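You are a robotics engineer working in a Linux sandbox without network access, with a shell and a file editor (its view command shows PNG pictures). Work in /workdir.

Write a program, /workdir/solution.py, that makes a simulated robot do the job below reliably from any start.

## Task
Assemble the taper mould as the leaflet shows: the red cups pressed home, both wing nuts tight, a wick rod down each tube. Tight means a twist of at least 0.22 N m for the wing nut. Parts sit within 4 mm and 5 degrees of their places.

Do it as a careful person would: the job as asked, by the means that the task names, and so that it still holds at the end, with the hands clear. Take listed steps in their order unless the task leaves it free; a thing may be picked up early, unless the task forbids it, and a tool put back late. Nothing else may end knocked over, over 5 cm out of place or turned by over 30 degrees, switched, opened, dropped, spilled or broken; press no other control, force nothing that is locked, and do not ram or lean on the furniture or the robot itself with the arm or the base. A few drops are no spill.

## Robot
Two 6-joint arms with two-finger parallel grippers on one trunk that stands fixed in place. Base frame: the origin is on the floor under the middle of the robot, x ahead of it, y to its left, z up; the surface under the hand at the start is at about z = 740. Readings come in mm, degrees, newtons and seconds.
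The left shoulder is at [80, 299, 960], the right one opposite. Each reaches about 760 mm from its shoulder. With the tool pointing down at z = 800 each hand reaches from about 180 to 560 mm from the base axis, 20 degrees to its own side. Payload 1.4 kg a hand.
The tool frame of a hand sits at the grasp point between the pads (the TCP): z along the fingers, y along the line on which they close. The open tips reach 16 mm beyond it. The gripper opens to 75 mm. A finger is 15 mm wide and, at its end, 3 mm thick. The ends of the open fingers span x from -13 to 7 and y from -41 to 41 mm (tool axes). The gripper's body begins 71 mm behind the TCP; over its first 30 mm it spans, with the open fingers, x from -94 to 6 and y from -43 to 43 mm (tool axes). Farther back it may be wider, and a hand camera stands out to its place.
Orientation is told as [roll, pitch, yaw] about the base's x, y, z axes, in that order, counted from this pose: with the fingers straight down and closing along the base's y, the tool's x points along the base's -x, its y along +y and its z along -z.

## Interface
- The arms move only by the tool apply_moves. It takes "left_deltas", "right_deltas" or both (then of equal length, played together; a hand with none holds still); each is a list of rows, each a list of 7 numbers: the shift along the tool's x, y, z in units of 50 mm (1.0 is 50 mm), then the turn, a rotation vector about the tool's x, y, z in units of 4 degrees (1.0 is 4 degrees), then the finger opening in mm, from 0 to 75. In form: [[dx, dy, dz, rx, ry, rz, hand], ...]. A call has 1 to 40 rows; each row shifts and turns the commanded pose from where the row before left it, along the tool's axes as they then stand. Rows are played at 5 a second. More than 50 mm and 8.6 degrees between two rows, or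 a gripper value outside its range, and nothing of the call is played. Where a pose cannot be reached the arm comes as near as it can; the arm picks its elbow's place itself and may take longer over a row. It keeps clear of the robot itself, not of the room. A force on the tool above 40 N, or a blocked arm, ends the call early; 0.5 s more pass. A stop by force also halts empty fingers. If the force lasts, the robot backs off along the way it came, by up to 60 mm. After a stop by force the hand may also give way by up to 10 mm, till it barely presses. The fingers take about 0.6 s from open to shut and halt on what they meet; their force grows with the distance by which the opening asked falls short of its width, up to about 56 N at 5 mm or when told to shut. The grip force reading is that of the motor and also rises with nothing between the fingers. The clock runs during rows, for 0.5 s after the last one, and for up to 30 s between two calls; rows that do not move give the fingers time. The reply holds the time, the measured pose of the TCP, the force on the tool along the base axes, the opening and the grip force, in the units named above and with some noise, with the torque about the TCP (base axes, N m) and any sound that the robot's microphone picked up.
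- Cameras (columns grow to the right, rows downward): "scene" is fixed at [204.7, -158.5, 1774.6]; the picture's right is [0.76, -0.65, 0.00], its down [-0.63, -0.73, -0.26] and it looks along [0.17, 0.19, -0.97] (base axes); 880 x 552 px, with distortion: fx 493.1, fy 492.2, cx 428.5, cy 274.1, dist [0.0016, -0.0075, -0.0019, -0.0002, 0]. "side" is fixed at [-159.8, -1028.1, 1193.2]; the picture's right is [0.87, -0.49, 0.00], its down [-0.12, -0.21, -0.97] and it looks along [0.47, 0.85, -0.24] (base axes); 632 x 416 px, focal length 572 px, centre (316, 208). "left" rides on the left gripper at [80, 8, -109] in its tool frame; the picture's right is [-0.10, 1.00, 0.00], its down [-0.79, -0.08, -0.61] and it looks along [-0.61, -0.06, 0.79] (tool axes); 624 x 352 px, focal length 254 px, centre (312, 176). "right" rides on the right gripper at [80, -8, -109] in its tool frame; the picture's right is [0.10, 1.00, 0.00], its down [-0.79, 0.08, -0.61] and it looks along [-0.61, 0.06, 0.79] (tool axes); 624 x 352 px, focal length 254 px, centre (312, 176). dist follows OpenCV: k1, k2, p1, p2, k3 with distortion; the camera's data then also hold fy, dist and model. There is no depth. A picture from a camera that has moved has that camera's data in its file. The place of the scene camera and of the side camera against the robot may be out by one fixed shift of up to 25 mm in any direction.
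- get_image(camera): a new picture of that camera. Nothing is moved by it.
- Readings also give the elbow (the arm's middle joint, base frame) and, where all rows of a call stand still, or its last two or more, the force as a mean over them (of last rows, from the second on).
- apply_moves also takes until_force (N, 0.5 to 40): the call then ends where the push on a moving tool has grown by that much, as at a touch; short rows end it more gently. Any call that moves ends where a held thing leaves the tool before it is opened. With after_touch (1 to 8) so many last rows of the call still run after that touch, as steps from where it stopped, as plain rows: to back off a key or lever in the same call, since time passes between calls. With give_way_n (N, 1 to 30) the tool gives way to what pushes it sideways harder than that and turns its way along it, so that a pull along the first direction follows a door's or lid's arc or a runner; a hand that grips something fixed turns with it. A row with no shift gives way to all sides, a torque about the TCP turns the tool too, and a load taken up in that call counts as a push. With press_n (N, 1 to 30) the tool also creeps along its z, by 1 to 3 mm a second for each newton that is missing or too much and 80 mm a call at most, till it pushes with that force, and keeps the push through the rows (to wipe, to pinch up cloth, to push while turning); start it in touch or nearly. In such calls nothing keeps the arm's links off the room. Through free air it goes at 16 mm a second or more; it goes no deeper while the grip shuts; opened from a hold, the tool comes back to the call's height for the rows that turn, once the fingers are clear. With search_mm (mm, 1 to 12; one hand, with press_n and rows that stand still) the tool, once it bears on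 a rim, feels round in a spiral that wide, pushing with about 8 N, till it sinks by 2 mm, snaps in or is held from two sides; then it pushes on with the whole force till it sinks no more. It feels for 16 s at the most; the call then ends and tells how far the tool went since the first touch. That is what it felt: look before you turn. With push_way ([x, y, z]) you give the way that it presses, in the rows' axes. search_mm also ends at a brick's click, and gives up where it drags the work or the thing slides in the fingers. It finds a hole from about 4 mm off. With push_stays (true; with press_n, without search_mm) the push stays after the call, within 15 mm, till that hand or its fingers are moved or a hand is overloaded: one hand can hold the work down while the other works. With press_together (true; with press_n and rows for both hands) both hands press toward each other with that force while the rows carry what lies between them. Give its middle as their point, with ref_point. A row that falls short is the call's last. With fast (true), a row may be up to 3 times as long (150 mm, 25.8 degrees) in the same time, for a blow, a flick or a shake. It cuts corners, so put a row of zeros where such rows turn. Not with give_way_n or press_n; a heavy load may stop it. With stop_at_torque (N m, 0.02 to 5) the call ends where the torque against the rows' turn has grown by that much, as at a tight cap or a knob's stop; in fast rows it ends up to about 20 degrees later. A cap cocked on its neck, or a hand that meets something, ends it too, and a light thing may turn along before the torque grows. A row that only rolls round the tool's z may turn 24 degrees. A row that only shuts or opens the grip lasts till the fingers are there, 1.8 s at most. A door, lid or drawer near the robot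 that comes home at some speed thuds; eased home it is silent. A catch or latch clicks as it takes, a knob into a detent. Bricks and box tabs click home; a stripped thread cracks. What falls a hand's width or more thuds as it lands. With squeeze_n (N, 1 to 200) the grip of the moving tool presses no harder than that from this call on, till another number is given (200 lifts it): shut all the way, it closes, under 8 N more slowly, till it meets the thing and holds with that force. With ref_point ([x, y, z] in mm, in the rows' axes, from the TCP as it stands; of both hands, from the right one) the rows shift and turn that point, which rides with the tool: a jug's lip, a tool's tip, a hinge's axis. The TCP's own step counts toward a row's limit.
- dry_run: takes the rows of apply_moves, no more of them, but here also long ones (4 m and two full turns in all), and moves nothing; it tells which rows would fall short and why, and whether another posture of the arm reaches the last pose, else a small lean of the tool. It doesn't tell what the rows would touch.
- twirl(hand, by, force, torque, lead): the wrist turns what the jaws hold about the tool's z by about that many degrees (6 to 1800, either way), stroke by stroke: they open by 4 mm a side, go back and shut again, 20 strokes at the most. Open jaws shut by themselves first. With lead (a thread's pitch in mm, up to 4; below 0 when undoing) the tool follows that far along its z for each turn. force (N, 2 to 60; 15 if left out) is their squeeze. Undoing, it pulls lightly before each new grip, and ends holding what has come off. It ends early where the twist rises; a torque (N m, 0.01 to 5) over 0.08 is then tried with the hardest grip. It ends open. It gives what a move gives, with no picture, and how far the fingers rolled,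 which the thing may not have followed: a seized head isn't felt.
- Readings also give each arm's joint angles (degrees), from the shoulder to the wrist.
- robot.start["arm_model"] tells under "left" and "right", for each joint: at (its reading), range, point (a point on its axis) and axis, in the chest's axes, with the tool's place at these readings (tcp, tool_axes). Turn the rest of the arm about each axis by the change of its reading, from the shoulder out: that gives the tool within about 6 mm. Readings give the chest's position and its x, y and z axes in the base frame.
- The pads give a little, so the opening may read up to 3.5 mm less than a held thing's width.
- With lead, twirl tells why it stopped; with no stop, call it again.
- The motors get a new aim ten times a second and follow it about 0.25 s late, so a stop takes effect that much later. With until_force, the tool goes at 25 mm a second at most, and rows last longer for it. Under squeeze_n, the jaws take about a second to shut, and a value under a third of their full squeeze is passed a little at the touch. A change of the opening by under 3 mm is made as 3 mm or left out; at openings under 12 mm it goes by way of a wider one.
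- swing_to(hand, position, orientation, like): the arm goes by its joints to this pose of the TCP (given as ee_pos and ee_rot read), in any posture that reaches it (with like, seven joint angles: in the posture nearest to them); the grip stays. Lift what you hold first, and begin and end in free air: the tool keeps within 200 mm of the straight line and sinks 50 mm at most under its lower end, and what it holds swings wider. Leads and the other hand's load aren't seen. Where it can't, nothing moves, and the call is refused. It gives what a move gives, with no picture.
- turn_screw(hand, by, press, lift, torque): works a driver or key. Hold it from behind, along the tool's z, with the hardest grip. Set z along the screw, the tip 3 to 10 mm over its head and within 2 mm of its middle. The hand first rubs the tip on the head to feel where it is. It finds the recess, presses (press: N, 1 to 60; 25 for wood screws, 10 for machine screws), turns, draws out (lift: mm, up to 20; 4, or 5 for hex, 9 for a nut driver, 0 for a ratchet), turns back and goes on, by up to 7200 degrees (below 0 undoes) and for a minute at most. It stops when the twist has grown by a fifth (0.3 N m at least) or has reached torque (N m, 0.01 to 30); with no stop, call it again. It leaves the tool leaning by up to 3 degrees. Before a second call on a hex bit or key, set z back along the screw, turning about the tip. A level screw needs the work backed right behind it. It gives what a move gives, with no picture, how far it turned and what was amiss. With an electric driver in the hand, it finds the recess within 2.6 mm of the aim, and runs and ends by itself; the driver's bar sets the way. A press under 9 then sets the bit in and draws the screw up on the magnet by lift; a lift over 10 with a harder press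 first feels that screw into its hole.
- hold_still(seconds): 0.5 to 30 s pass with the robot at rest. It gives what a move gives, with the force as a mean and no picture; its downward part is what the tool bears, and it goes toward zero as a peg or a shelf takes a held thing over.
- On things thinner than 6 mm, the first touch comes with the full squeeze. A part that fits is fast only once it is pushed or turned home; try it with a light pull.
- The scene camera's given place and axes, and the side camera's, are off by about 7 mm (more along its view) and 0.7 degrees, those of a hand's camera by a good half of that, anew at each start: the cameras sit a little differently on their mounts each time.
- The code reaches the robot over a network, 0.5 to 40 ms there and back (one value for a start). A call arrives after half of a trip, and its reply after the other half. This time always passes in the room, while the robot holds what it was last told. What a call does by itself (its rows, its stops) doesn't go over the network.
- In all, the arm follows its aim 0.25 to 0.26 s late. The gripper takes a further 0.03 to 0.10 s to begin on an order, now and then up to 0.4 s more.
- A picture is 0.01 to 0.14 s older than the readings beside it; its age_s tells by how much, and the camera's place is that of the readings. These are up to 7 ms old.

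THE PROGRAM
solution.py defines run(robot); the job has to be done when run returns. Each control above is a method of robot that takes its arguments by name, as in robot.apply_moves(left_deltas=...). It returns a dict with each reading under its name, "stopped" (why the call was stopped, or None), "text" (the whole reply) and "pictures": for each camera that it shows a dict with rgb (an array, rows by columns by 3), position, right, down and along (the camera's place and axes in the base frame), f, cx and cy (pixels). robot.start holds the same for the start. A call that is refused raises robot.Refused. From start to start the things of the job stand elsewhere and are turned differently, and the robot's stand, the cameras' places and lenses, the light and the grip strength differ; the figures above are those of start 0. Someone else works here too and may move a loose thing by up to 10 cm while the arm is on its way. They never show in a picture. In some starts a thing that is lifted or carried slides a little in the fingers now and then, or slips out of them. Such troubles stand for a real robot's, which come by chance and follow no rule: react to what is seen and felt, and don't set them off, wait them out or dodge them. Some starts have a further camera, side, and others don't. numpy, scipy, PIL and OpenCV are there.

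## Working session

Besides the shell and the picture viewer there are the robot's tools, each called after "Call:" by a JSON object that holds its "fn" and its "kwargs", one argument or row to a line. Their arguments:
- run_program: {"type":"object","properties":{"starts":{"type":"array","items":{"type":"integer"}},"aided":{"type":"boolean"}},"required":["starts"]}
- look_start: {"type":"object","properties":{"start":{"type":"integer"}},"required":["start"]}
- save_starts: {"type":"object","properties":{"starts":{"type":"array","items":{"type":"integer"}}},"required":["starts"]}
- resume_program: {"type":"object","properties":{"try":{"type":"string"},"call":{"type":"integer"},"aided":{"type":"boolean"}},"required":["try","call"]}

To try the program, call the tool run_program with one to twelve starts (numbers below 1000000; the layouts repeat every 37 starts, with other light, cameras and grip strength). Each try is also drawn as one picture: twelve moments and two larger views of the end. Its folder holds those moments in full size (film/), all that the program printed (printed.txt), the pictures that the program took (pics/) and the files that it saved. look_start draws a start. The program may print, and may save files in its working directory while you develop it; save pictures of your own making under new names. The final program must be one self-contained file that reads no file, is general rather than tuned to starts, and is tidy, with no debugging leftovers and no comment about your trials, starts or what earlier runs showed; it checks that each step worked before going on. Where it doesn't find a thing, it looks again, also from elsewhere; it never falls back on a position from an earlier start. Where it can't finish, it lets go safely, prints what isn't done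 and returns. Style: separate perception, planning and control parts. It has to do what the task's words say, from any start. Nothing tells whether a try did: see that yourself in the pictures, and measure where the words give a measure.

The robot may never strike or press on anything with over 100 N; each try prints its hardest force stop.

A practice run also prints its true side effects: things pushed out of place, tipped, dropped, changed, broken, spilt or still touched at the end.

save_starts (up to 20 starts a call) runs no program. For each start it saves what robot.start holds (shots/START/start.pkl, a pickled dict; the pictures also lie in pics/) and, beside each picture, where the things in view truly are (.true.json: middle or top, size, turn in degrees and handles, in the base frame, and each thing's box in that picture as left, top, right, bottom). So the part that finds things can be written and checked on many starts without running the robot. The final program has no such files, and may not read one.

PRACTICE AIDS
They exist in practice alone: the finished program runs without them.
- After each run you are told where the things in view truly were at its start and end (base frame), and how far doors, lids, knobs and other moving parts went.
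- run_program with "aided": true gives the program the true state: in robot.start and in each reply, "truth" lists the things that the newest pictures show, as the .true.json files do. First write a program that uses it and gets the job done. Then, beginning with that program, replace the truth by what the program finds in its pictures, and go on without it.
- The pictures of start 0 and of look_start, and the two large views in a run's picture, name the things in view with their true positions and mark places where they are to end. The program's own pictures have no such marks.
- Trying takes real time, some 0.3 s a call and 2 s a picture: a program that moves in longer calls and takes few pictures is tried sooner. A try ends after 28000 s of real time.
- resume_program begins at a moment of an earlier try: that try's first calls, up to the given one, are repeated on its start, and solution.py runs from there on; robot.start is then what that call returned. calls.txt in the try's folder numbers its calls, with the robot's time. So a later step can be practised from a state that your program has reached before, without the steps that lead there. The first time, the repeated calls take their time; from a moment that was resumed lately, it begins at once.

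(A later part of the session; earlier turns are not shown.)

Call:
{"fn": "run_program", "kwargs": {
  "starts": [172,173,174,175,176,177,178,179,180,181,182,183],
  "aided": false
}}

```text
start 172: the program ran to its end; ended at 1964 s after 832 calls; force stops 1, the hardest at 40 N; side effects: none; picture: runs/038_start172/film.png
truly, at the start (base frame, mm): mould tube middle [499.0, 426.0, 794.0], turned 16.0 degrees; wick rod middle [414.0, -239.0, 810.0], turned -90.0 degrees; mould tube middle [318.0, 497.0, 752.0], turned 88.0 degrees; wick rod middle [484.0, -240.0, 810.0], turned -90.0 degrees; mould tube middle [544.0, 442.0, 794.0], turned 81.0 degrees; wick rod middle [554.0, -240.0, 810.0], turned -90.0 degrees; mould tube middle [620.0, 435.0, 794.0], turned -141.0 degrees; wick rod middle [626.0, -240.0, 810.0], turned -90.0 degrees; guide plate middle [637.0, 80.0, 771.0], turned -90.0 degrees; tip cup middle [531.0, 327.0, 768.0], turned -76.0 degrees; tip cup middle [332.0, 274.0, 756.0], turned -91.0 degrees; tip cup middle [364.0, 204.0, 768.0], turned -95.0 degrees; tip cup middle [500.0, 261.0, 768.0], turned 80.0 degrees; wing nut middle [530.0, -109.0, 760.0], turned 116.0 degrees; wing nut middle [601.0, -190.0, 760.0], turned 85.0 degrees; mould base middle [510.0, 80.0, 812.0], turned -90.0 degrees
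truly, at the end (base frame, mm): mould tube middle [510.0, 158.0, 826.0], turned -15.0 degrees; wick rod middle [511.0, 158.0, 828.0], turned 0.0 degrees; mould tube middle [510.0, 2.0, 826.0], turned -105.0 degrees; wick rod middle [511.0, 54.0, 828.0], turned -180.0 degrees; mould tube middle [510.0, 54.0, 826.0], turned 19.0 degrees; wick rod middle [511.0, 105.0, 828.0], turned -180.0 degrees; mould tube middle [511.0, 106.0, 826.0], turned -156.0 degrees; wick rod middle [510.0, 3.0, 828.0], turned 180.0 degrees; guide plate middle [511.0, 80.0, 849.0], turned 90.0 degrees; tip cup middle [510.0, 106.0, 782.0], turned 155.0 degrees; tip cup middle [510.0, 2.0, 782.0], turned 8.0 degrees; tip cup middle [510.0, 158.0, 782.0], turned -138.0 degrees; tip cup middle [510.0, 54.0, 782.0], turned -94.0 degrees; wing nut middle [510.0, -52.0, 863.0], turned 102.0 degrees; wing nut middle [510.0, 212.0, 863.0], turned 54.0 degrees
Trying again: the part isn't where it was.
Trying again: the part lies otherwise than it seemed.
Trying again: the part lies otherwise than it seemed.
Trying again: the part lies otherwise than it seemed.
Trying again: the part isn't where it was.
Trying again: the part lies otherwise than it seemed.
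The mould is assembled.

start 173: the program ran to its end; ended at 1674 s after 711 calls; force stops 0; side effects: none; picture: runs/038_start173/film.png
truly, at the start (base frame, mm): mould tube middle [299.0, 108.0, 794.0], turned -61.0 degrees; wick rod middle [314.0, -390.0, 810.0], turned -90.0 degrees; mould tube middle [446.0, 152.0, 794.0], turned 117.0 degrees; wick rod middle [384.0, -391.0, 810.0], turned -90.0 degrees; mould tube middle [219.0, 115.0, 752.0], turned 90.0 degrees; wick rod middle [454.0, -390.0, 810.0], turned -90.0 degrees; mould tube middle [546.0, 273.0, 794.0], turned 169.0 degrees; wick rod middle [526.0, -390.0, 810.0], turned -90.0 degrees; guide plate middle [537.0, -70.0, 771.0], turned -90.0 degrees; tip cup middle [316.0, 17.0, 768.0], turned -139.0 degrees; tip cup middle [319.0, -129.0, 768.0], turned 148.0 degrees; tip cup middle [228.0, -4.0, 756.0], turned -88.0 degrees; tip cup middle [383.0, 151.0, 768.0], turned 145.0 degrees; wing nut middle [358.0, -327.0, 760.0], turned -179.0 degrees; wing nut middle [428.0, -319.0, 760.0], turned -70.0 degrees; mould base middle [410.0, -70.0, 812.0], turned -90.0 degrees
truly, at the end (base frame, mm): mould tube middle [410.0, -96.0, 826.0], turned -91.0 degrees; wick rod middle [410.0, 8.0, 828.0], turned 0.0 degrees; mould tube middle [410.0, 8.0, 826.0], turned 102.0 degrees; wick rod middle [410.0, -43.0, 828.0], turned 0.0 degrees; mould tube middle [410.0, -148.0, 826.0], turned 120.0 degrees; wick rod middle [410.0, -95.0, 828.0], turned 0.0 degrees; mould tube middle [410.0, -44.0, 826.0], turned 124.0 degrees; wick rod middle [410.0, -147.0, 828.0], turned 0.0 degrees; guide plate middle [410.0, -70.0, 849.0], turned -90.0 degrees; tip cup middle [410.0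, 8.0, 782.0], turned -160.0 degrees; tip cup middle [410.0, -96.0, 782.0], turned 158.0 degrees; tip cup middle [410.0, -148.0, 782.0], turned -176.0 degrees; tip cup middle [410.0, -44.0, 782.0], turned 145.0 degrees; wing nut middle [410.0, 62.0, 863.0], turned 84.0 degrees; wing nut middle [410.0, -202.0, 863.0], turned -96.0 degrees
Trying again: the part lies otherwise than it seemed.
Trying again: the part lies otherwise than it seemed.
Trying again: the part isn't where it was.
Trying again: the part isn't where it was.
Trying again: something is in the hand's way.
The mould is assembled.

start 174: the program ran to its end; ended at 1702 s after 722 calls; force stops 0; side effects: none; picture: runs/038_start174/film.png
truly, at the start (base frame, mm): mould tube middle [318.0, 52.0, 752.0], turned -80.0 degrees; wick rod middle [414.0, -290.0, 810.0], turned -90.0 degrees; mould tube middle [373.0, 361.0, 794.0], turned -121.0 degrees; wick rod middle [484.0, -291.0, 810.0], turned -90.0 degrees; mould tube middle [545.0, 270.0, 794.0], turned -96.0 degrees; wick rod middle [554.0, -290.0, 810.0], turned -90.0 degrees; mould tube middle [622.0, 232.0, 794.0], turned -134.0 degrees; wick rod middle [626.0, -291.0, 810.0], turned -90.0 degrees; guide plate middle [637.0, 30.0, 771.0], turned -90.0 degrees; tip cup middle [538.0, 219.0, 768.0], turned 115.0 degrees; tip cup middle [488.0, 381.0, 768.0], turned 122.0 degrees; tip cup middle [438.0, 132.0, 768.0], turned 175.0 degrees; tip cup middle [412.0, 189.0, 768.0], turned 23.0 degrees; wing nut middle [403.0, -371.0, 747.0], turned -20.0 degrees; wing nut middle [444.0, -166.0, 760.0], turned -16.0 degrees; mould base middle [510.0, 30.0, 812.0], turned -90.0 degrees
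truly, at the end (base frame, mm): mould tube middle [510.0, 3.0, 826.0], turned 74.0 degrees; wick rod middle [510.0, 5.0, 828.0], turned -180.0 degrees; mould tube middle [510.0, 55.0, 826.0], turned -166.0 degrees; wick rod middle [511.0, 107.0, 828.0], turned 179.0 degrees; mould tube middle [510.0, 108.0, 826.0], turned -112.0 degrees; wick rod middle [510.0, 56.0, 828.0], turned 180.0 degrees; mould tube middle [510.0, -49.0, 826.0], turned -164.0 degrees; wick rod middle [510.0, -49.0, 828.0], turned 180.0 degrees; guide plate middle [511.0, 30.0, 849.0], turned 90.0 degrees; tip cup middle [510.0, -48.0, 782.0], turned 39.0 degrees; tip cup middle [510.0, 56.0, 782.0], turned -57.0 degrees; tip cup middle [510.0, 108.0, 782.0], turned 128.0 degrees; tip cup middle [510.0, 4.0, 782.0], turned -16.0 degrees; wing nut middle [510.0, -102.0, 863.0], turned -154.0 degrees; wing nut middle [510.0, 162.0, 863.0], turned 54.0 degrees
Trying again: the part lies otherwise than it seemed.
Trying again: the part lies otherwise than it seemed.
The mould is assembled.

start 175: the program ran to its end; ended at 1701 s after 735 calls; force stops 0; side effects: none; picture: runs/038_start175/film.png
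truly, at the start (base frame, mm): mould tube middle [327.0, -29.0, 794.0], turned 136.0 degrees; wick rod middle [364.0, -440.0, 810.0], turned -90.0 degrees; mould tube middle [611.0, 96.0, 794.0], turned 71.0 degrees; wick rod middle [434.0, -441.0, 810.0], turned -90.0 degrees; mould tube middle [266.0, 195.0, 752.0], turned 88.0 degrees; wick rod middle [504.0, -440.0, 810.0], turned -90.0 degrees; mould tube middle [392.0, 162.0, 794.0], turned -105.0 degrees; wick rod middle [576.0, -440.0, 810.0], turned -90.0 degrees; guide plate middle [587.0, -120.0, 771.0], turned -90.0 degrees; tip cup middle [350.0, 253.0, 768.0], turned -44.0 degrees; tip cup middle [379.0, -141.0, 768.0], turned -27.0 degrees; tip cup middle [533.0, 58.0, 768.0], turned -166.0 degrees; tip cup middle [456.0, 251.0, 768.0], turned -44.0 degrees; wing nut middle [394.0, -374.0, 760.0], turned 73.0 degrees; wing nut middle [573.0, -517.0, 752.0], turned 89.0 degrees; mould base middle [460.0, -120.0, 812.0], turned -90.0 degrees
truly, at the end (base frame, mm): mould tube middle [460.0, -198.0, 826.0], turned 106.0 degrees; wick rod middle [460.0, -41.0, 828.0], turned 0.0 degrees; mould tube middle [460.0, -94.0, 826.0], turned 11.0 degrees; wick rod middle [460.0, -94.0, 828.0], turned 0.0 degrees; mould tube middle [460.0, -146.0, 826.0], turned 6.0 degrees; wick rod middle [460.0, -145.0, 828.0], turned 0.0 degrees; mould tube middle [460.0, -42.0, 826.0], turned -135.0 degrees; wick rod middle [459.0, -198.0, 828.0], turned 0.0 degrees; guide plate middle [460.0, -120.0, 849.0], turned -90.0 degrees; tip cup middle [460.0, -198.0, 782.0], turned -159.0 degrees; tip cup middle [460.0, -94.0, 782.0], turned -31.0 degrees; tip cup middle [460.0, -146.0, 782.0], turned 175.0 degrees;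 tip cup middle [460.0, -42.0, 782.0], turned -107.0 degrees; wing nut middle [460.0, -252.0, 863.0], turned 85.0 degrees; wing nut middle [460.0, 12.0, 863.0], turned -143.0 degrees
Trying again: the part lies otherwise than it seemed.
Trying again: the part lies otherwise than it seemed.
Trying again: the fingers shut to 0.0 mm on the wing nut.
Trying again: the part isn't where it was.
The mould is assembled.

start 176: the program ran to its end; ended at 1185 s after 544 calls; force stops 0; side effects: mould tube2 on the floor; picture: runs/038_start176/film.png
truly, at the start (base frame, mm): mould tube middle [445.0, 213.0, 794.0], turned -15.0 degrees; wick rod middle [414.0, -390.0, 810.0], turned -90.0 degrees; mould tube middle [319.0, 219.0, 752.0], turned -90.0 degrees; wick rod middle [484.0, -391.0, 810.0], turned -90.0 degrees; mould tube middle [622.0, 352.0, 752.0], turned 0.0 degrees; wick rod middle [554.0, -390.0, 810.0], turned -90.0 degrees; mould tube middle [499.0, 307.0, 794.0], turned -94.0 degrees; wick rod middle [626.0, -391.0, 810.0], turned -90.0 degrees; guide plate middle [637.0, -70.0, 771.0], turned -90.0 degrees; tip cup middle [372.0, 152.0, 768.0], turned -18.0 degrees; tip cup middle [419.0, -96.0, 768.0], turned 52.0 degrees; tip cup middle [396.0, -11.0, 768.0], turned -76.0 degrees; tip cup middle [558.0, 129.0, 768.0], turned -9.0 degrees; wing nut middle [635.0, -279.0, 760.0], turned 117.0 degrees; wing nut middle [508.0, -281.0, 760.0], turned 12.0 degrees; mould base middle [510.0, -70.0, 812.0], turned -90.0 degrees
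truly, at the end (base frame, mm): mould tube middle [510.0, -96.0, 826.0], turned -61.0 degrees; wick rod middle [414.0, -389.0, 810.0], turned -90.0 degrees; mould tube middle [510.0, -44.0, 826.0], turned -70.0 degrees; wick rod middle [484.0, -391.0, 810.0], turned -90.0 degrees; mould tube middle [-105.0, 1003.0, 12.0], turned 90.0 degrees; wick rod middle [554.0, -390.0, 810.0], turned -90.0 degrees; mould tube middle [510.0, 8.0, 826.0], turned -124.0 degrees; wick rod middle [626.0, -390.0, 810.0], turned -90.0 degrees; guide plate middle [637.0, -70.0, 771.0], turned -90.0 degrees; tip cup middle [510.0, -44.0, 782.0], turned -19.0 degrees; tip cup middle [510.0, -148.0, 782.0], turned 92.0 degrees; tip cup middle [510.0, -96.0, 782.0], turned -23.0 degrees; tip cup middle [510.0, 8.0, 782.0], turned -80.0 degrees; wing nut middle [635.0, -280.0, 760.0], turned 117.0 degrees; wing nut middle [508.0, -281.0, 760.0], turned 12.0 degrees
Trying again: stopped in row 6 (right hand): the held thing left the tool; the commanded pose is now the measured one.
Trying again: stopped in row 19 (left hand): the held thing left the tool; the commanded pose is now the measured one.
Trying again: no way to take a tube.
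Trying again: no way to take a tube.
Trying again: no way to take a tube.
Trying again: no way to take a tube.
Trying again: no way to take a tube.
Trying again: no way to take a tube.
Trying again: no way to take a tube.
Trying again: no way to take a tube.
Trying again: no way to take a tube.
Trying again: no way to take a tube.
Trying again: no way to take a tube.
Trying again: no way to take a tube.
Trying again: no way to take a tube.
Trying again: no way to take a tube.
Trying again: no way to take a tube.
Trying again: no way to take a tube.
Trying again: no way to take a tube.
Trying again: no way to take a tube.
Trying again: no way to take a tube.
Trying again: no way to take a tube.
Trying again: no way to take a tube.
Trying again: no way to take a tube.
Trying again: no way to take a tube.
Trying again: no way to take a tube.
Trying again: no way to take a tube.
Trying again: no way to take a tube.
Trying again: no way to take a tube.
Trying again: no way to take a tube.
Trying again: no way to take a tube.
Trying again: no way to take a tube.
Trying again: no way to take a tube.
Trying again: no way to take a tube.
Trying again: no way to take a tube.
Trying again: no way to take a tube.
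Trying again: no way to take a tube.
Trying again: no way to take a tube.
Trying again: no way to take a tube.
Trying again: no way to take a tube.
Trying again: no way to take a tube.
Trying again: no way to take a tube.
Trying again: no way to take a tube.
Trying again: no way to take a tube.
Trying again: no way to take a tube.
Trying again: no way to take a tube.
Not done: 1 x tube, 1 x guide plate, 2 x wing nut, 4 x wick rod

start 177: the program ran to its end; ended at 2059 s after 870 calls; force stops 0; side effects: none; picture: runs/038_start177/film.png
truly, at the start (base frame, mm): mould tube middle [319.0, 157.0, 752.0], turned -90.0 degrees; wick rod middle [414.0, -339.0, 810.0], turned -90.0 degrees; mould tube middle [401.0, 171.0, 794.0], turned 163.0 degrees; wick rod middle [484.0, -340.0, 810.0], turned -90.0 degrees; mould tube middle [564.0, 237.0, 794.0], turned -25.0 degrees; wick rod middle [554.0, -340.0, 810.0], turned -90.0 degrees; mould tube middle [530.0, 312.0, 794.0], turned -14.0 degrees; wick rod middle [626.0, -340.0, 810.0], turned -90.0 degrees; guide plate middle [637.0, -20.0, 771.0], turned -90.0 degrees; tip cup middle [709.0, 270.0, 756.0], turned 89.0 degrees; tip cup middle [637.0, 386.0, 756.0], turned 1.0 degrees; tip cup middle [378.0, 106.0, 768.0], turned -8.0 degrees; tip cup middle [549.0, 392.0, 756.0], turned -177.0 degrees; wing nut middle [566.0, -224.0, 760.0], turned 169.0 degrees; wing nut middle [517.0, -407.0, 752.0], turned -172.0 degrees; mould base middle [510.0, -20.0, 812.0], turned -90.0 degrees
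truly, at the end (base frame, mm): mould tube middle [510.0, -46.0, 826.0], turned -75.0 degrees; wick rod middle [511.0, 7.0, 828.0], turned 0.0 degrees; mould tube middle [510.0, -98.0, 826.0], turned 118.0 degrees; wick rod middle [510.0, 57.0, 828.0], turned 0.0 degrees; mould tube middle [510.0, 6.0, 826.0], turned -70.0 degrees; wick rod middle [510.0, -46.0, 828.0], turned 0.0 degrees; mould tube middle [510.0, 58.0, 826.0], turned -44.0 degrees; wick rod middle [510.0, -98.0, 828.0], turned 2.0 degrees; guide plate middle [511.0, -20.0, 849.0], turned 90.0 degrees; tip cup middle [510.0, 6.0, 782.0], turned 144.0 degrees; tip cup middle [510.0, -46.0, 782.0], turned -97.0 degrees; tip cup middle [510.0, 58.0, 782.0], turned -88.0 degrees; tip cup middle [510.0, -98.0, 782.0], turned 51.0 degrees; wing nut middle [510.0, -152.0, 863.0], turned 83.0 degrees; wing nut middle [510.0, 112.0, 863.0], turned 39.0 degrees
Trying again: the part lies otherwise than it seemed.
Trying again: the part lies otherwise than it seemed.
Trying again: the fingers shut to 0.0 mm on the wing nut.
Trying again: the part lies otherwise than it seemed.
Trying again: the part isn't where it was.
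The mould is assembled.

start 178: the program ran to its end; ended at 1706 s after 744 calls; force stops 0; side effects: none; picture: runs/038_start178/film.png
truly, at the start (base frame, mm): mould tube middle [265.0, -40.0, 752.0], turned -86.0 degrees; wick rod middle [364.0, -440.0, 810.0], turned -90.0 degrees; mould tube middle [530.0, 55.0, 794.0], turned 127.0 degrees; wick rod middle [434.0, -441.0, 810.0], turned -90.0 degrees; mould tube middle [343.0, -81.0, 794.0], turned 149.0 degrees; wick rod middle [504.0, -440.0, 810.0], turned -90.0 degrees; mould tube middle [502.0, 108.0, 794.0], turned -4.0 degrees; wick rod middle [576.0, -440.0, 810.0], turned -90.0 degrees; guide plate middle [587.0, -120.0, 771.0], turned -90.0 degrees; tip cup middle [571.0, 117.0, 768.0], turned -145.0 degrees; tip cup middle [388.0, -2.0, 768.0], turned 80.0 degrees; tip cup middle [465.0, 252.0, 768.0], turned -128.0 degrees; tip cup middle [441.0, 168.0, 768.0], turned -118.0 degrees; wing nut middle [377.0, -315.0, 760.0], turned -73.0 degrees; wing nut middle [381.0, -520.0, 748.0], turned 173.0 degrees; mould base middle [460.0, -120.0, 812.0], turned -90.0 degrees
truly, at the end (base frame, mm): mould tube middle [460.0, -146.0, 826.0], turned 1.0 degrees; wick rod middle [461.0, -41.0, 828.0], turned 0.0 degrees; mould tube middle [460.0, -42.0, 826.0], turned 112.0 degrees; wick rod middle [460.0, -94.0, 828.0], turned 0.0 degrees; mould tube middle [460.0, -198.0, 826.0], turned 119.0 degrees; wick rod middle [460.0, -146.0, 828.0], turned 0.0 degrees; mould tube middle [460.0, -94.0, 826.0], turned -65.0 degrees; wick rod middle [460.0, -197.0, 828.0], turned 0.0 degrees; guide plate middle [460.0, -120.0, 849.0], turned -90.0 degrees; tip cup middle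 [460.0, -146.0, 782.0], turned 129.0 degrees; tip cup middle [460.0, -94.0, 782.0], turned 19.0 degrees; tip cup middle [460.0, -198.0, 782.0], turned -171.0 degrees; tip cup middle [460.0, -42.0, 782.0], turned -138.0 degrees; wing nut middle [460.0, -252.0, 863.0], turned -95.0 degrees; wing nut middle [460.0, 12.0, 863.0], turned 38.0 degrees
Trying again: the cup has given way in the fingers.
Trying again: the part lies otherwise than it seemed.
Trying again: the part lies otherwise than it seemed.
The mould is assembled.

start 179: the program ran to its end; ended at 1780 s after 761 calls; force stops 0; side effects: none; picture: runs/038_start179/film.png
truly, at the start (base frame, mm): mould tube middle [291.0, 41.0, 794.0], turned -28.0 degrees; wick rod middle [314.0, -390.0, 810.0], turned -90.0 degrees; mould tube middle [271.0, 193.0, 794.0], turned -50.0 degrees; wick rod middle [384.0, -391.0, 810.0], turned -90.0 degrees; mould tube middle [340.0, 151.0, 794.0], turned -72.0 degrees; wick rod middle [454.0, -390.0, 810.0], turned -90.0 degrees; mould tube middle [566.0, 228.0, 794.0], turned -59.0 degrees; wick rod middle [526.0, -390.0, 810.0], turned -90.0 degrees; guide plate middle [537.0, -70.0, 771.0], turned -90.0 degrees; tip cup middle [267.0, -84.0, 768.0], turned 80.0 degrees; tip cup middle [416.0, 267.0, 768.0], turned -155.0 degrees; tip cup middle [312.0, -20.0, 768.0], turned 84.0 degrees; tip cup middle [244.0, 118.0, 760.0], turned -34.0 degrees; wing nut middle [416.0, -265.0, 760.0], turned -88.0 degrees; wing nut middle [520.0, -297.0, 760.0], turned 89.0 degrees; mould base middle [410.0, -70.0, 812.0], turned -90.0 degrees
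truly, at the end (base frame, mm): mould tube middle [410.0, -97.0, 826.0], turned -43.0 degrees; wick rod middle [410.0, 9.0, 828.0], turned 0.0 degrees; mould tube middle [410.0, -148.0, 826.0], turned -110.0 degrees; wick rod middle [410.0, -44.0, 828.0], turned 0.0 degrees; mould tube middle [410.0, 8.0, 826.0], turned -86.0 degrees; wick rod middle [410.0, -97.0, 828.0], turned 4.0 degrees; mould tube middle [410.0, -45.0, 826.0], turned -104.0 degrees; wick rod middle [410.0, -147.0, 828.0], turned 0.0 degrees; guide plate middle [411.0, -70.0, 849.0], turned -90.0 degrees; tip cup middle [410.0, -96.0, 782.0], turned 32.0 degrees; tip cup middle [410.0, -44.0, 782.0], turned 61.0 degrees; tip cup middle [410.0, 8.0, 782.0], turned 94.0 degrees; tip cup middle [410.0, -148.0, 782.0], turned -103.0 degrees; wing nut middle [410.0, 62.0, 863.0], turned 40.0 degrees; wing nut middle [410.0, -202.0, 863.0], turned 86.0 degrees
Trying again: stopped in row 17 (left hand): the held thing left the tool; the commanded pose is now the measured one.
Trying again: the fingers shut to 3.8 mm on the cup.
Trying again: the part lies otherwise than it seemed.
Trying again: the fingers shut to 27.3 mm on the cup.
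Trying again: the fingers shut to 26.2 mm on the cup.
Trying again: the fingers shut to 27.3 mm on the cup.
Trying again: the part lies otherwise than it seemed.
Trying again: the part lies otherwise than it seemed.
The mould is assembled.

start 180: the program ran to its end; ended at 1729 s after 765 calls; force stops 0; side effects: none; picture: runs/038_start180/film.png
truly, at the start (base frame, mm): mould tube middle [461.0, 247.0, 794.0], turned 36.0 degrees; wick rod middle [414.0, -390.0, 810.0], turned -90.0 degrees; mould tube middle [631.0, 113.0, 794.0], turned -59.0 degrees; wick rod middle [484.0, -391.0, 810.0], turned -90.0 degrees; mould tube middle [589.0, 250.0, 794.0], turned -114.0 degrees; wick rod middle [554.0, -390.0, 810.0], turned -90.0 degrees; mould tube middle [507.0, 113.0, 794.0], turned 60.0 degrees; wick rod middle [626.0, -391.0, 810.0], turned -90.0 degrees; guide plate middle [637.0, -70.0, 771.0], turned -90.0 degrees; tip cup middle [382.0, 298.0, 768.0], turned 62.0 degrees; tip cup middle [432.0, 108.0, 768.0], turned 93.0 degrees; tip cup middle [384.0, -9.0, 768.0], turned -3.0 degrees; tip cup middle [575.0, 189.0, 768.0], turned -147.0 degrees; wing nut middle [415.0, -345.0, 760.0], turned -14.0 degrees; wing nut middle [633.0, -320.0, 760.0], turned 71.0 degrees; mould base middle [510.0, -70.0, 812.0], turned -90.0 degrees
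truly, at the end (base frame, mm): mould tube middle [510.0, -44.0, 826.0], turned 23.0 degrees; wick rod middle [510.0, -43.0, 828.0], turned 0.0 degrees; mould tube middle [510.0, -96.0, 826.0], turned -105.0 degrees; wick rod middle [510.0, 9.0, 828.0], turned 0.0 degrees; mould tube middle [510.0, 8.0, 826.0], turned -143.0 degrees; wick rod middle [511.0, -96.0, 828.0], turned 0.0 degrees; mould tube middle [510.0, -148.0, 826.0], turned 79.0 degrees; wick rod middle [510.0, -147.0, 828.0], turned 0.0 degrees; guide plate middle [509.0, -70.0, 849.0], turned -90.0 degrees; tip cup middle [510.0, 8.0, 782.0], turned 11.0 degrees; tip cup middle [510.0, -44.0, 782.0], turned 83.0 degrees; tip cup middle [510.0, -148.0, 782.0], turned 49.0 degrees; tip cup middle [510.0, -96.0, 782.0], turned 138.0 degrees; wing nut middle [510.0, -202.0, 863.0], turned -95.0 degrees; wing nut middle [510.0, 62.0, 863.0], turned 38.0 degrees
Trying again: the part isn't where it was.
Trying again: the part lies otherwise than it seemed.
Trying again: the part lies otherwise than it seemed.
Trying again: the part lies otherwise than it seemed.
The mould is assembled.

start 181: the program ran to its end; ended at 1847 s after 801 calls; force stops 0; side effects: none; picture: runs/038_start181/film.png
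truly, at the start (base frame, mm): mould tube middle [492.0, 272.0, 794.0], turned -122.0 degrees; wick rod middle [414.0, -290.0, 810.0], turned -90.0 degrees; mould tube middle [390.0, 212.0, 794.0], turned -146.0 degrees; wick rod middle [484.0, -291.0, 810.0], turned -90.0 degrees; mould tube middle [729.0, 284.0, 752.0], turned 93.0 degrees; wick rod middle [554.0, -290.0, 810.0], turned -90.0 degrees; mould tube middle [446.0, 233.0, 794.0], turned 116.0 degrees; wick rod middle [626.0, -291.0, 810.0], turned -90.0 degrees; guide plate middle [637.0, 30.0, 771.0], turned -90.0 degrees; tip cup middle [427.0, -49.0, 768.0], turned 118.0 degrees; tip cup middle [416.0, 154.0, 768.0], turned 43.0 degrees; tip cup middle [669.0, 390.0, 768.0], turned -14.0 degrees; tip cup middle [618.0, 302.0, 768.0], turned 164.0 degrees; wing nut middle [536.0, -356.0, 750.0], turned -36.0 degrees; wing nut middle [406.0, -223.0, 760.0], turned 49.0 degrees
truly, at the end (base frame, mm): mould tube middle [510.0, 107.0, 826.0], turned -152.0 degrees; wick rod middle [511.0, 5.0, 828.0], turned 180.0 degrees; mould tube middle [510.0, 4.0, 826.0], turned -159.0 degrees; wick rod middle [510.0, 108.0, 828.0], turned -180.0 degrees; mould tube middle [510.0, -48.0, 826.0], turned -45.0 degrees; wick rod middle [510.0, 56.0, 828.0], turned 180.0 degrees; mould tube middle [510.0, 56.0, 826.0], turned 102.0 degrees; wick rod middle [510.0, -47.0, 828.0], turned -180.0 degrees; guide plate middle [511.0, 29.0, 849.0], turned 90.0 degrees; tip cup middle [510.0, -48.0, 782.0], turned -126.0 degrees; tip cup middle [510.0, 108.0, 782.0], turned -2.0 degrees; tip cup middle [510.0, 56.0, 782.0], turned -43.0 degrees; tip cup middle [510.0, 4.0, 782.0], turned 137.0 degrees; wing nut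 middle [510.0, -102.0, 863.0], turned -81.0 degrees; wing nut middle [510.0, 162.0, 863.0], turned 36.0 degrees
Trying again: the part isn't where it was.
Trying again: the part isn't where it was.
Trying again: stopped in row 6 (left hand): the held thing left the tool; the commanded pose is now the measured one.
Trying again: the part isn't where it was.
The mould is assembled.

start 182: the program ran to its end; ended at 1772 s after 781 calls; force stops 0; side effects: none; picture: runs/038_start182/film.png
truly, at the start (base frame, mm): mould tube middle [517.0, 453.0, 794.0], turned 116.0 degrees; wick rod middle [414.0, -240.0, 810.0], turned -90.0 degrees; mould tube middle [465.0, 378.0, 794.0], turned -99.0 degrees; wick rod middle [484.0, -241.0, 810.0], turned -90.0 degrees; mould tube middle [412.0, 203.0, 794.0], turned 124.0 degrees; wick rod middle [554.0, -240.0, 810.0], turned -90.0 degrees; mould tube middle [577.0, 403.0, 794.0], turned 145.0 degrees; wick rod middle [626.0, -241.0, 810.0], turned -90.0 degrees; guide plate middle [637.0, 80.0, 771.0], turned -90.0 degrees; tip cup middle [364.0, 344.0, 768.0], turned -145.0 degrees; tip cup middle [448.0, 324.0, 768.0], turned -69.0 degrees; tip cup middle [570.0, 277.0, 768.0], turned -100.0 degrees; tip cup middle [648.0, 380.0, 768.0], turned -12.0 degrees; wing nut middle [573.0, -295.0, 757.0], turned 103.0 degrees; wing nut middle [517.0, -156.0, 760.0], turned -35.0 degrees; mould base middle [510.0, 80.0, 812.0], turned -90.0 degrees
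truly, at the end (base frame, mm): mould tube middle [510.0, 106.0, 826.0], turned 71.0 degrees; wick rod middle [511.0, 158.0, 828.0], turned 0.0 degrees; mould tube middle [510.0, 54.0, 826.0], turned -130.0 degrees; wick rod middle [510.0, 105.0, 828.0], turned 180.0 degrees; mould tube middle [510.0, 158.0, 826.0], turned 122.0 degrees; wick rod middle [510.0, 55.0, 828.0], turned -180.0 degrees; mould tube middle [510.0, 1.0, 826.0], turned 100.0 degrees; wick rod middle [510.0, 3.0, 828.0], turned -180.0 degrees; guide plate middle [510.0, 80.0, 849.0], turned 90.0 degrees; tip cup middle [510.0, 158.0, 782.0], turned 162.0 degrees; tip cup middle [510.0, 106.0, 782.0], turned -102.0 degrees; tip cup middle [510.0, 54.0, 782.0], turned -130.0 degrees; tip cup middle [510.0, 2.0, 782.0], turned -75.0 degrees; wing nut middle [510.0, -52.0, 863.0], turned -83.0 degrees; wing nut middle [510.0, 212.0, 863.0], turned 52.0 degrees
Trying again: stopped in row 4 (right hand): the held thing left the tool; the commanded pose is now the measured one.
Trying again: the part lies otherwise than it seemed.
The mould is assembled.

start 183: the program ran to its end; ended at 5464 s after 1946 calls; force stops 0; side effects: none; picture: runs/038_start183/film.png
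truly, at the start (base frame, mm): mould tube middle [529.0, 267.0, 794.0], turned -77.0 degrees; wick rod middle [364.0, -340.0, 810.0], turned -90.0 degrees; mould tube middle [428.0, 237.0, 794.0], turned 47.0 degrees; wick rod middle [434.0, -341.0, 810.0], turned -90.0 degrees; mould tube middle [358.0, 337.0, 794.0], turned -175.0 degrees; wick rod middle [504.0, -340.0, 810.0], turned -90.0 degrees; mould tube middle [582.0, 358.0, 794.0], turned 92.0 degrees; wick rod middle [576.0, -340.0, 810.0], turned -90.0 degrees; guide plate middle [587.0, -20.0, 771.0], turned -90.0 degrees; tip cup middle [352.0, -123.0, 768.0], turned -5.0 degrees; tip cup middle [286.0, 239.0, 756.0], turned 88.0 degrees; tip cup middle [410.0, 355.0, 768.0], turned 169.0 degrees; tip cup middle [311.0, 134.0, 768.0], turned 175.0 degrees; wing nut middle [453.0, -269.0, 760.0], turned 76.0 degrees; wing nut middle [359.0, -391.0, 760.0], turned -8.0 degrees; mould base middle [460.0, -20.0, 812.0], turned -90.0 degrees
truly, at the end (base frame, mm): mould tube middle [460.0, 6.0, 826.0], turned -107.0 degrees; wick rod middle [364.0, -339.0, 810.0], turned -90.0 degrees; mould tube middle [460.0, 58.0, 826.0], turned 32.0 degrees; wick rod middle [434.0, -341.0, 810.0], turned -90.0 degrees; mould tube middle [460.0, -98.0, 826.0], turned 103.0 degrees; wick rod middle [504.0, -340.0, 810.0], turned -90.0 degrees; mould tube middle [460.0, -46.0, 826.0], turned 50.0 degrees; wick rod middle [576.0, -340.0, 810.0], turned -90.0 degrees; guide plate middle [523.0, -22.0, 775.0], turned -89.0 degrees; tip cup middle [460.0, -98.0, 782.0], turned -23.0 degrees; tip cup middle [460.0, -46.0, 782.0], turned -122.0 degrees; tip cup middle [460.0, 6.0, 782.0], turned 48.0 degrees; tip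 cup middle [460.0, 58.0, 782.0], turned 151.0 degrees; wing nut middle [453.0, -269.0, 760.0], turned 76.0 degrees; wing nut middle [359.0, -391.0, 760.0], turned -8.0 degrees
Trying again: stopped in row 6 (right hand): the held thing left the tool; the commanded pose is now the measured one.
Trying again: the part isn't where it was.
Trying again: the fingers shut to 12.2 mm on the guide plate.
Trying again: a guide plate is nowhere to be seen.
Trying again: a guide plate is nowhere to be seen.
Trying again: a guide plate is nowhere to be seen.
Trying again: no way to take a guide plate.
Trying again: no way to take a guide plate.
Trying again: a guide plate is nowhere to be seen.
Trying again: a guide plate is nowhere to be seen.
Trying again: a guide plate is nowhere to be seen.
Trying again: a guide plate is nowhere to be seen.
Trying again: a guide plate is nowhere to be seen.
Trying again: a guide plate is nowhere to be seen.
Trying again: a guide plate is nowhere to be seen.
Trying again: a guide plate is nowhere to be seen.
Trying again: a guide plate is nowhere to be seen.
Trying again: a guide plate is nowhere to be seen.
Trying again: a guide plate is nowhere to be seen.
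Trying again: a guide plate is nowhere to be seen.
Trying again: a guide plate is nowhere to be seen.
Trying again: a guide plate is nowhere to be seen.
Trying again: a guide plate is nowhere to be seen.
Trying again: a guide plate is nowhere to be seen.
Trying again: a guide plate is nowhere to be seen.
Trying again: a guide plate is nowhere to be seen.
Trying again: a guide plate is nowhere to be seen.
Not done: 1 x guide plate, 2 x wing nut, 4 x wick rod
```

```bash
cd /workdir; ls runs/038_start176 runs/038_start176/film; ls runs/038_start176/pics | wc -l; head -5 runs/038_start176/calls.txt | cut -c1-300; grep -n "left the tool" runs/038_start176/calls.txt runs/038_start183/calls.txt | cut -c1-400
```

```text
runs/038_start176:
calls.txt
film
film.png
pics
printed.txt
solution.py

runs/038_start176/film:
00_0s.png
01_34s.png
02_89s.png
03_128s.png
04_197s.png
05_273s.png
06_432s.png
07_598s.png
08_721s.png
09_848s.png
10_1043s.png
11_1185s.png
302
1 0.1 s get_image
2 1.4 s swing_to
3 4.9 s apply_moves
4 5.7 s swing_to
5 8.5 s apply_moves
```

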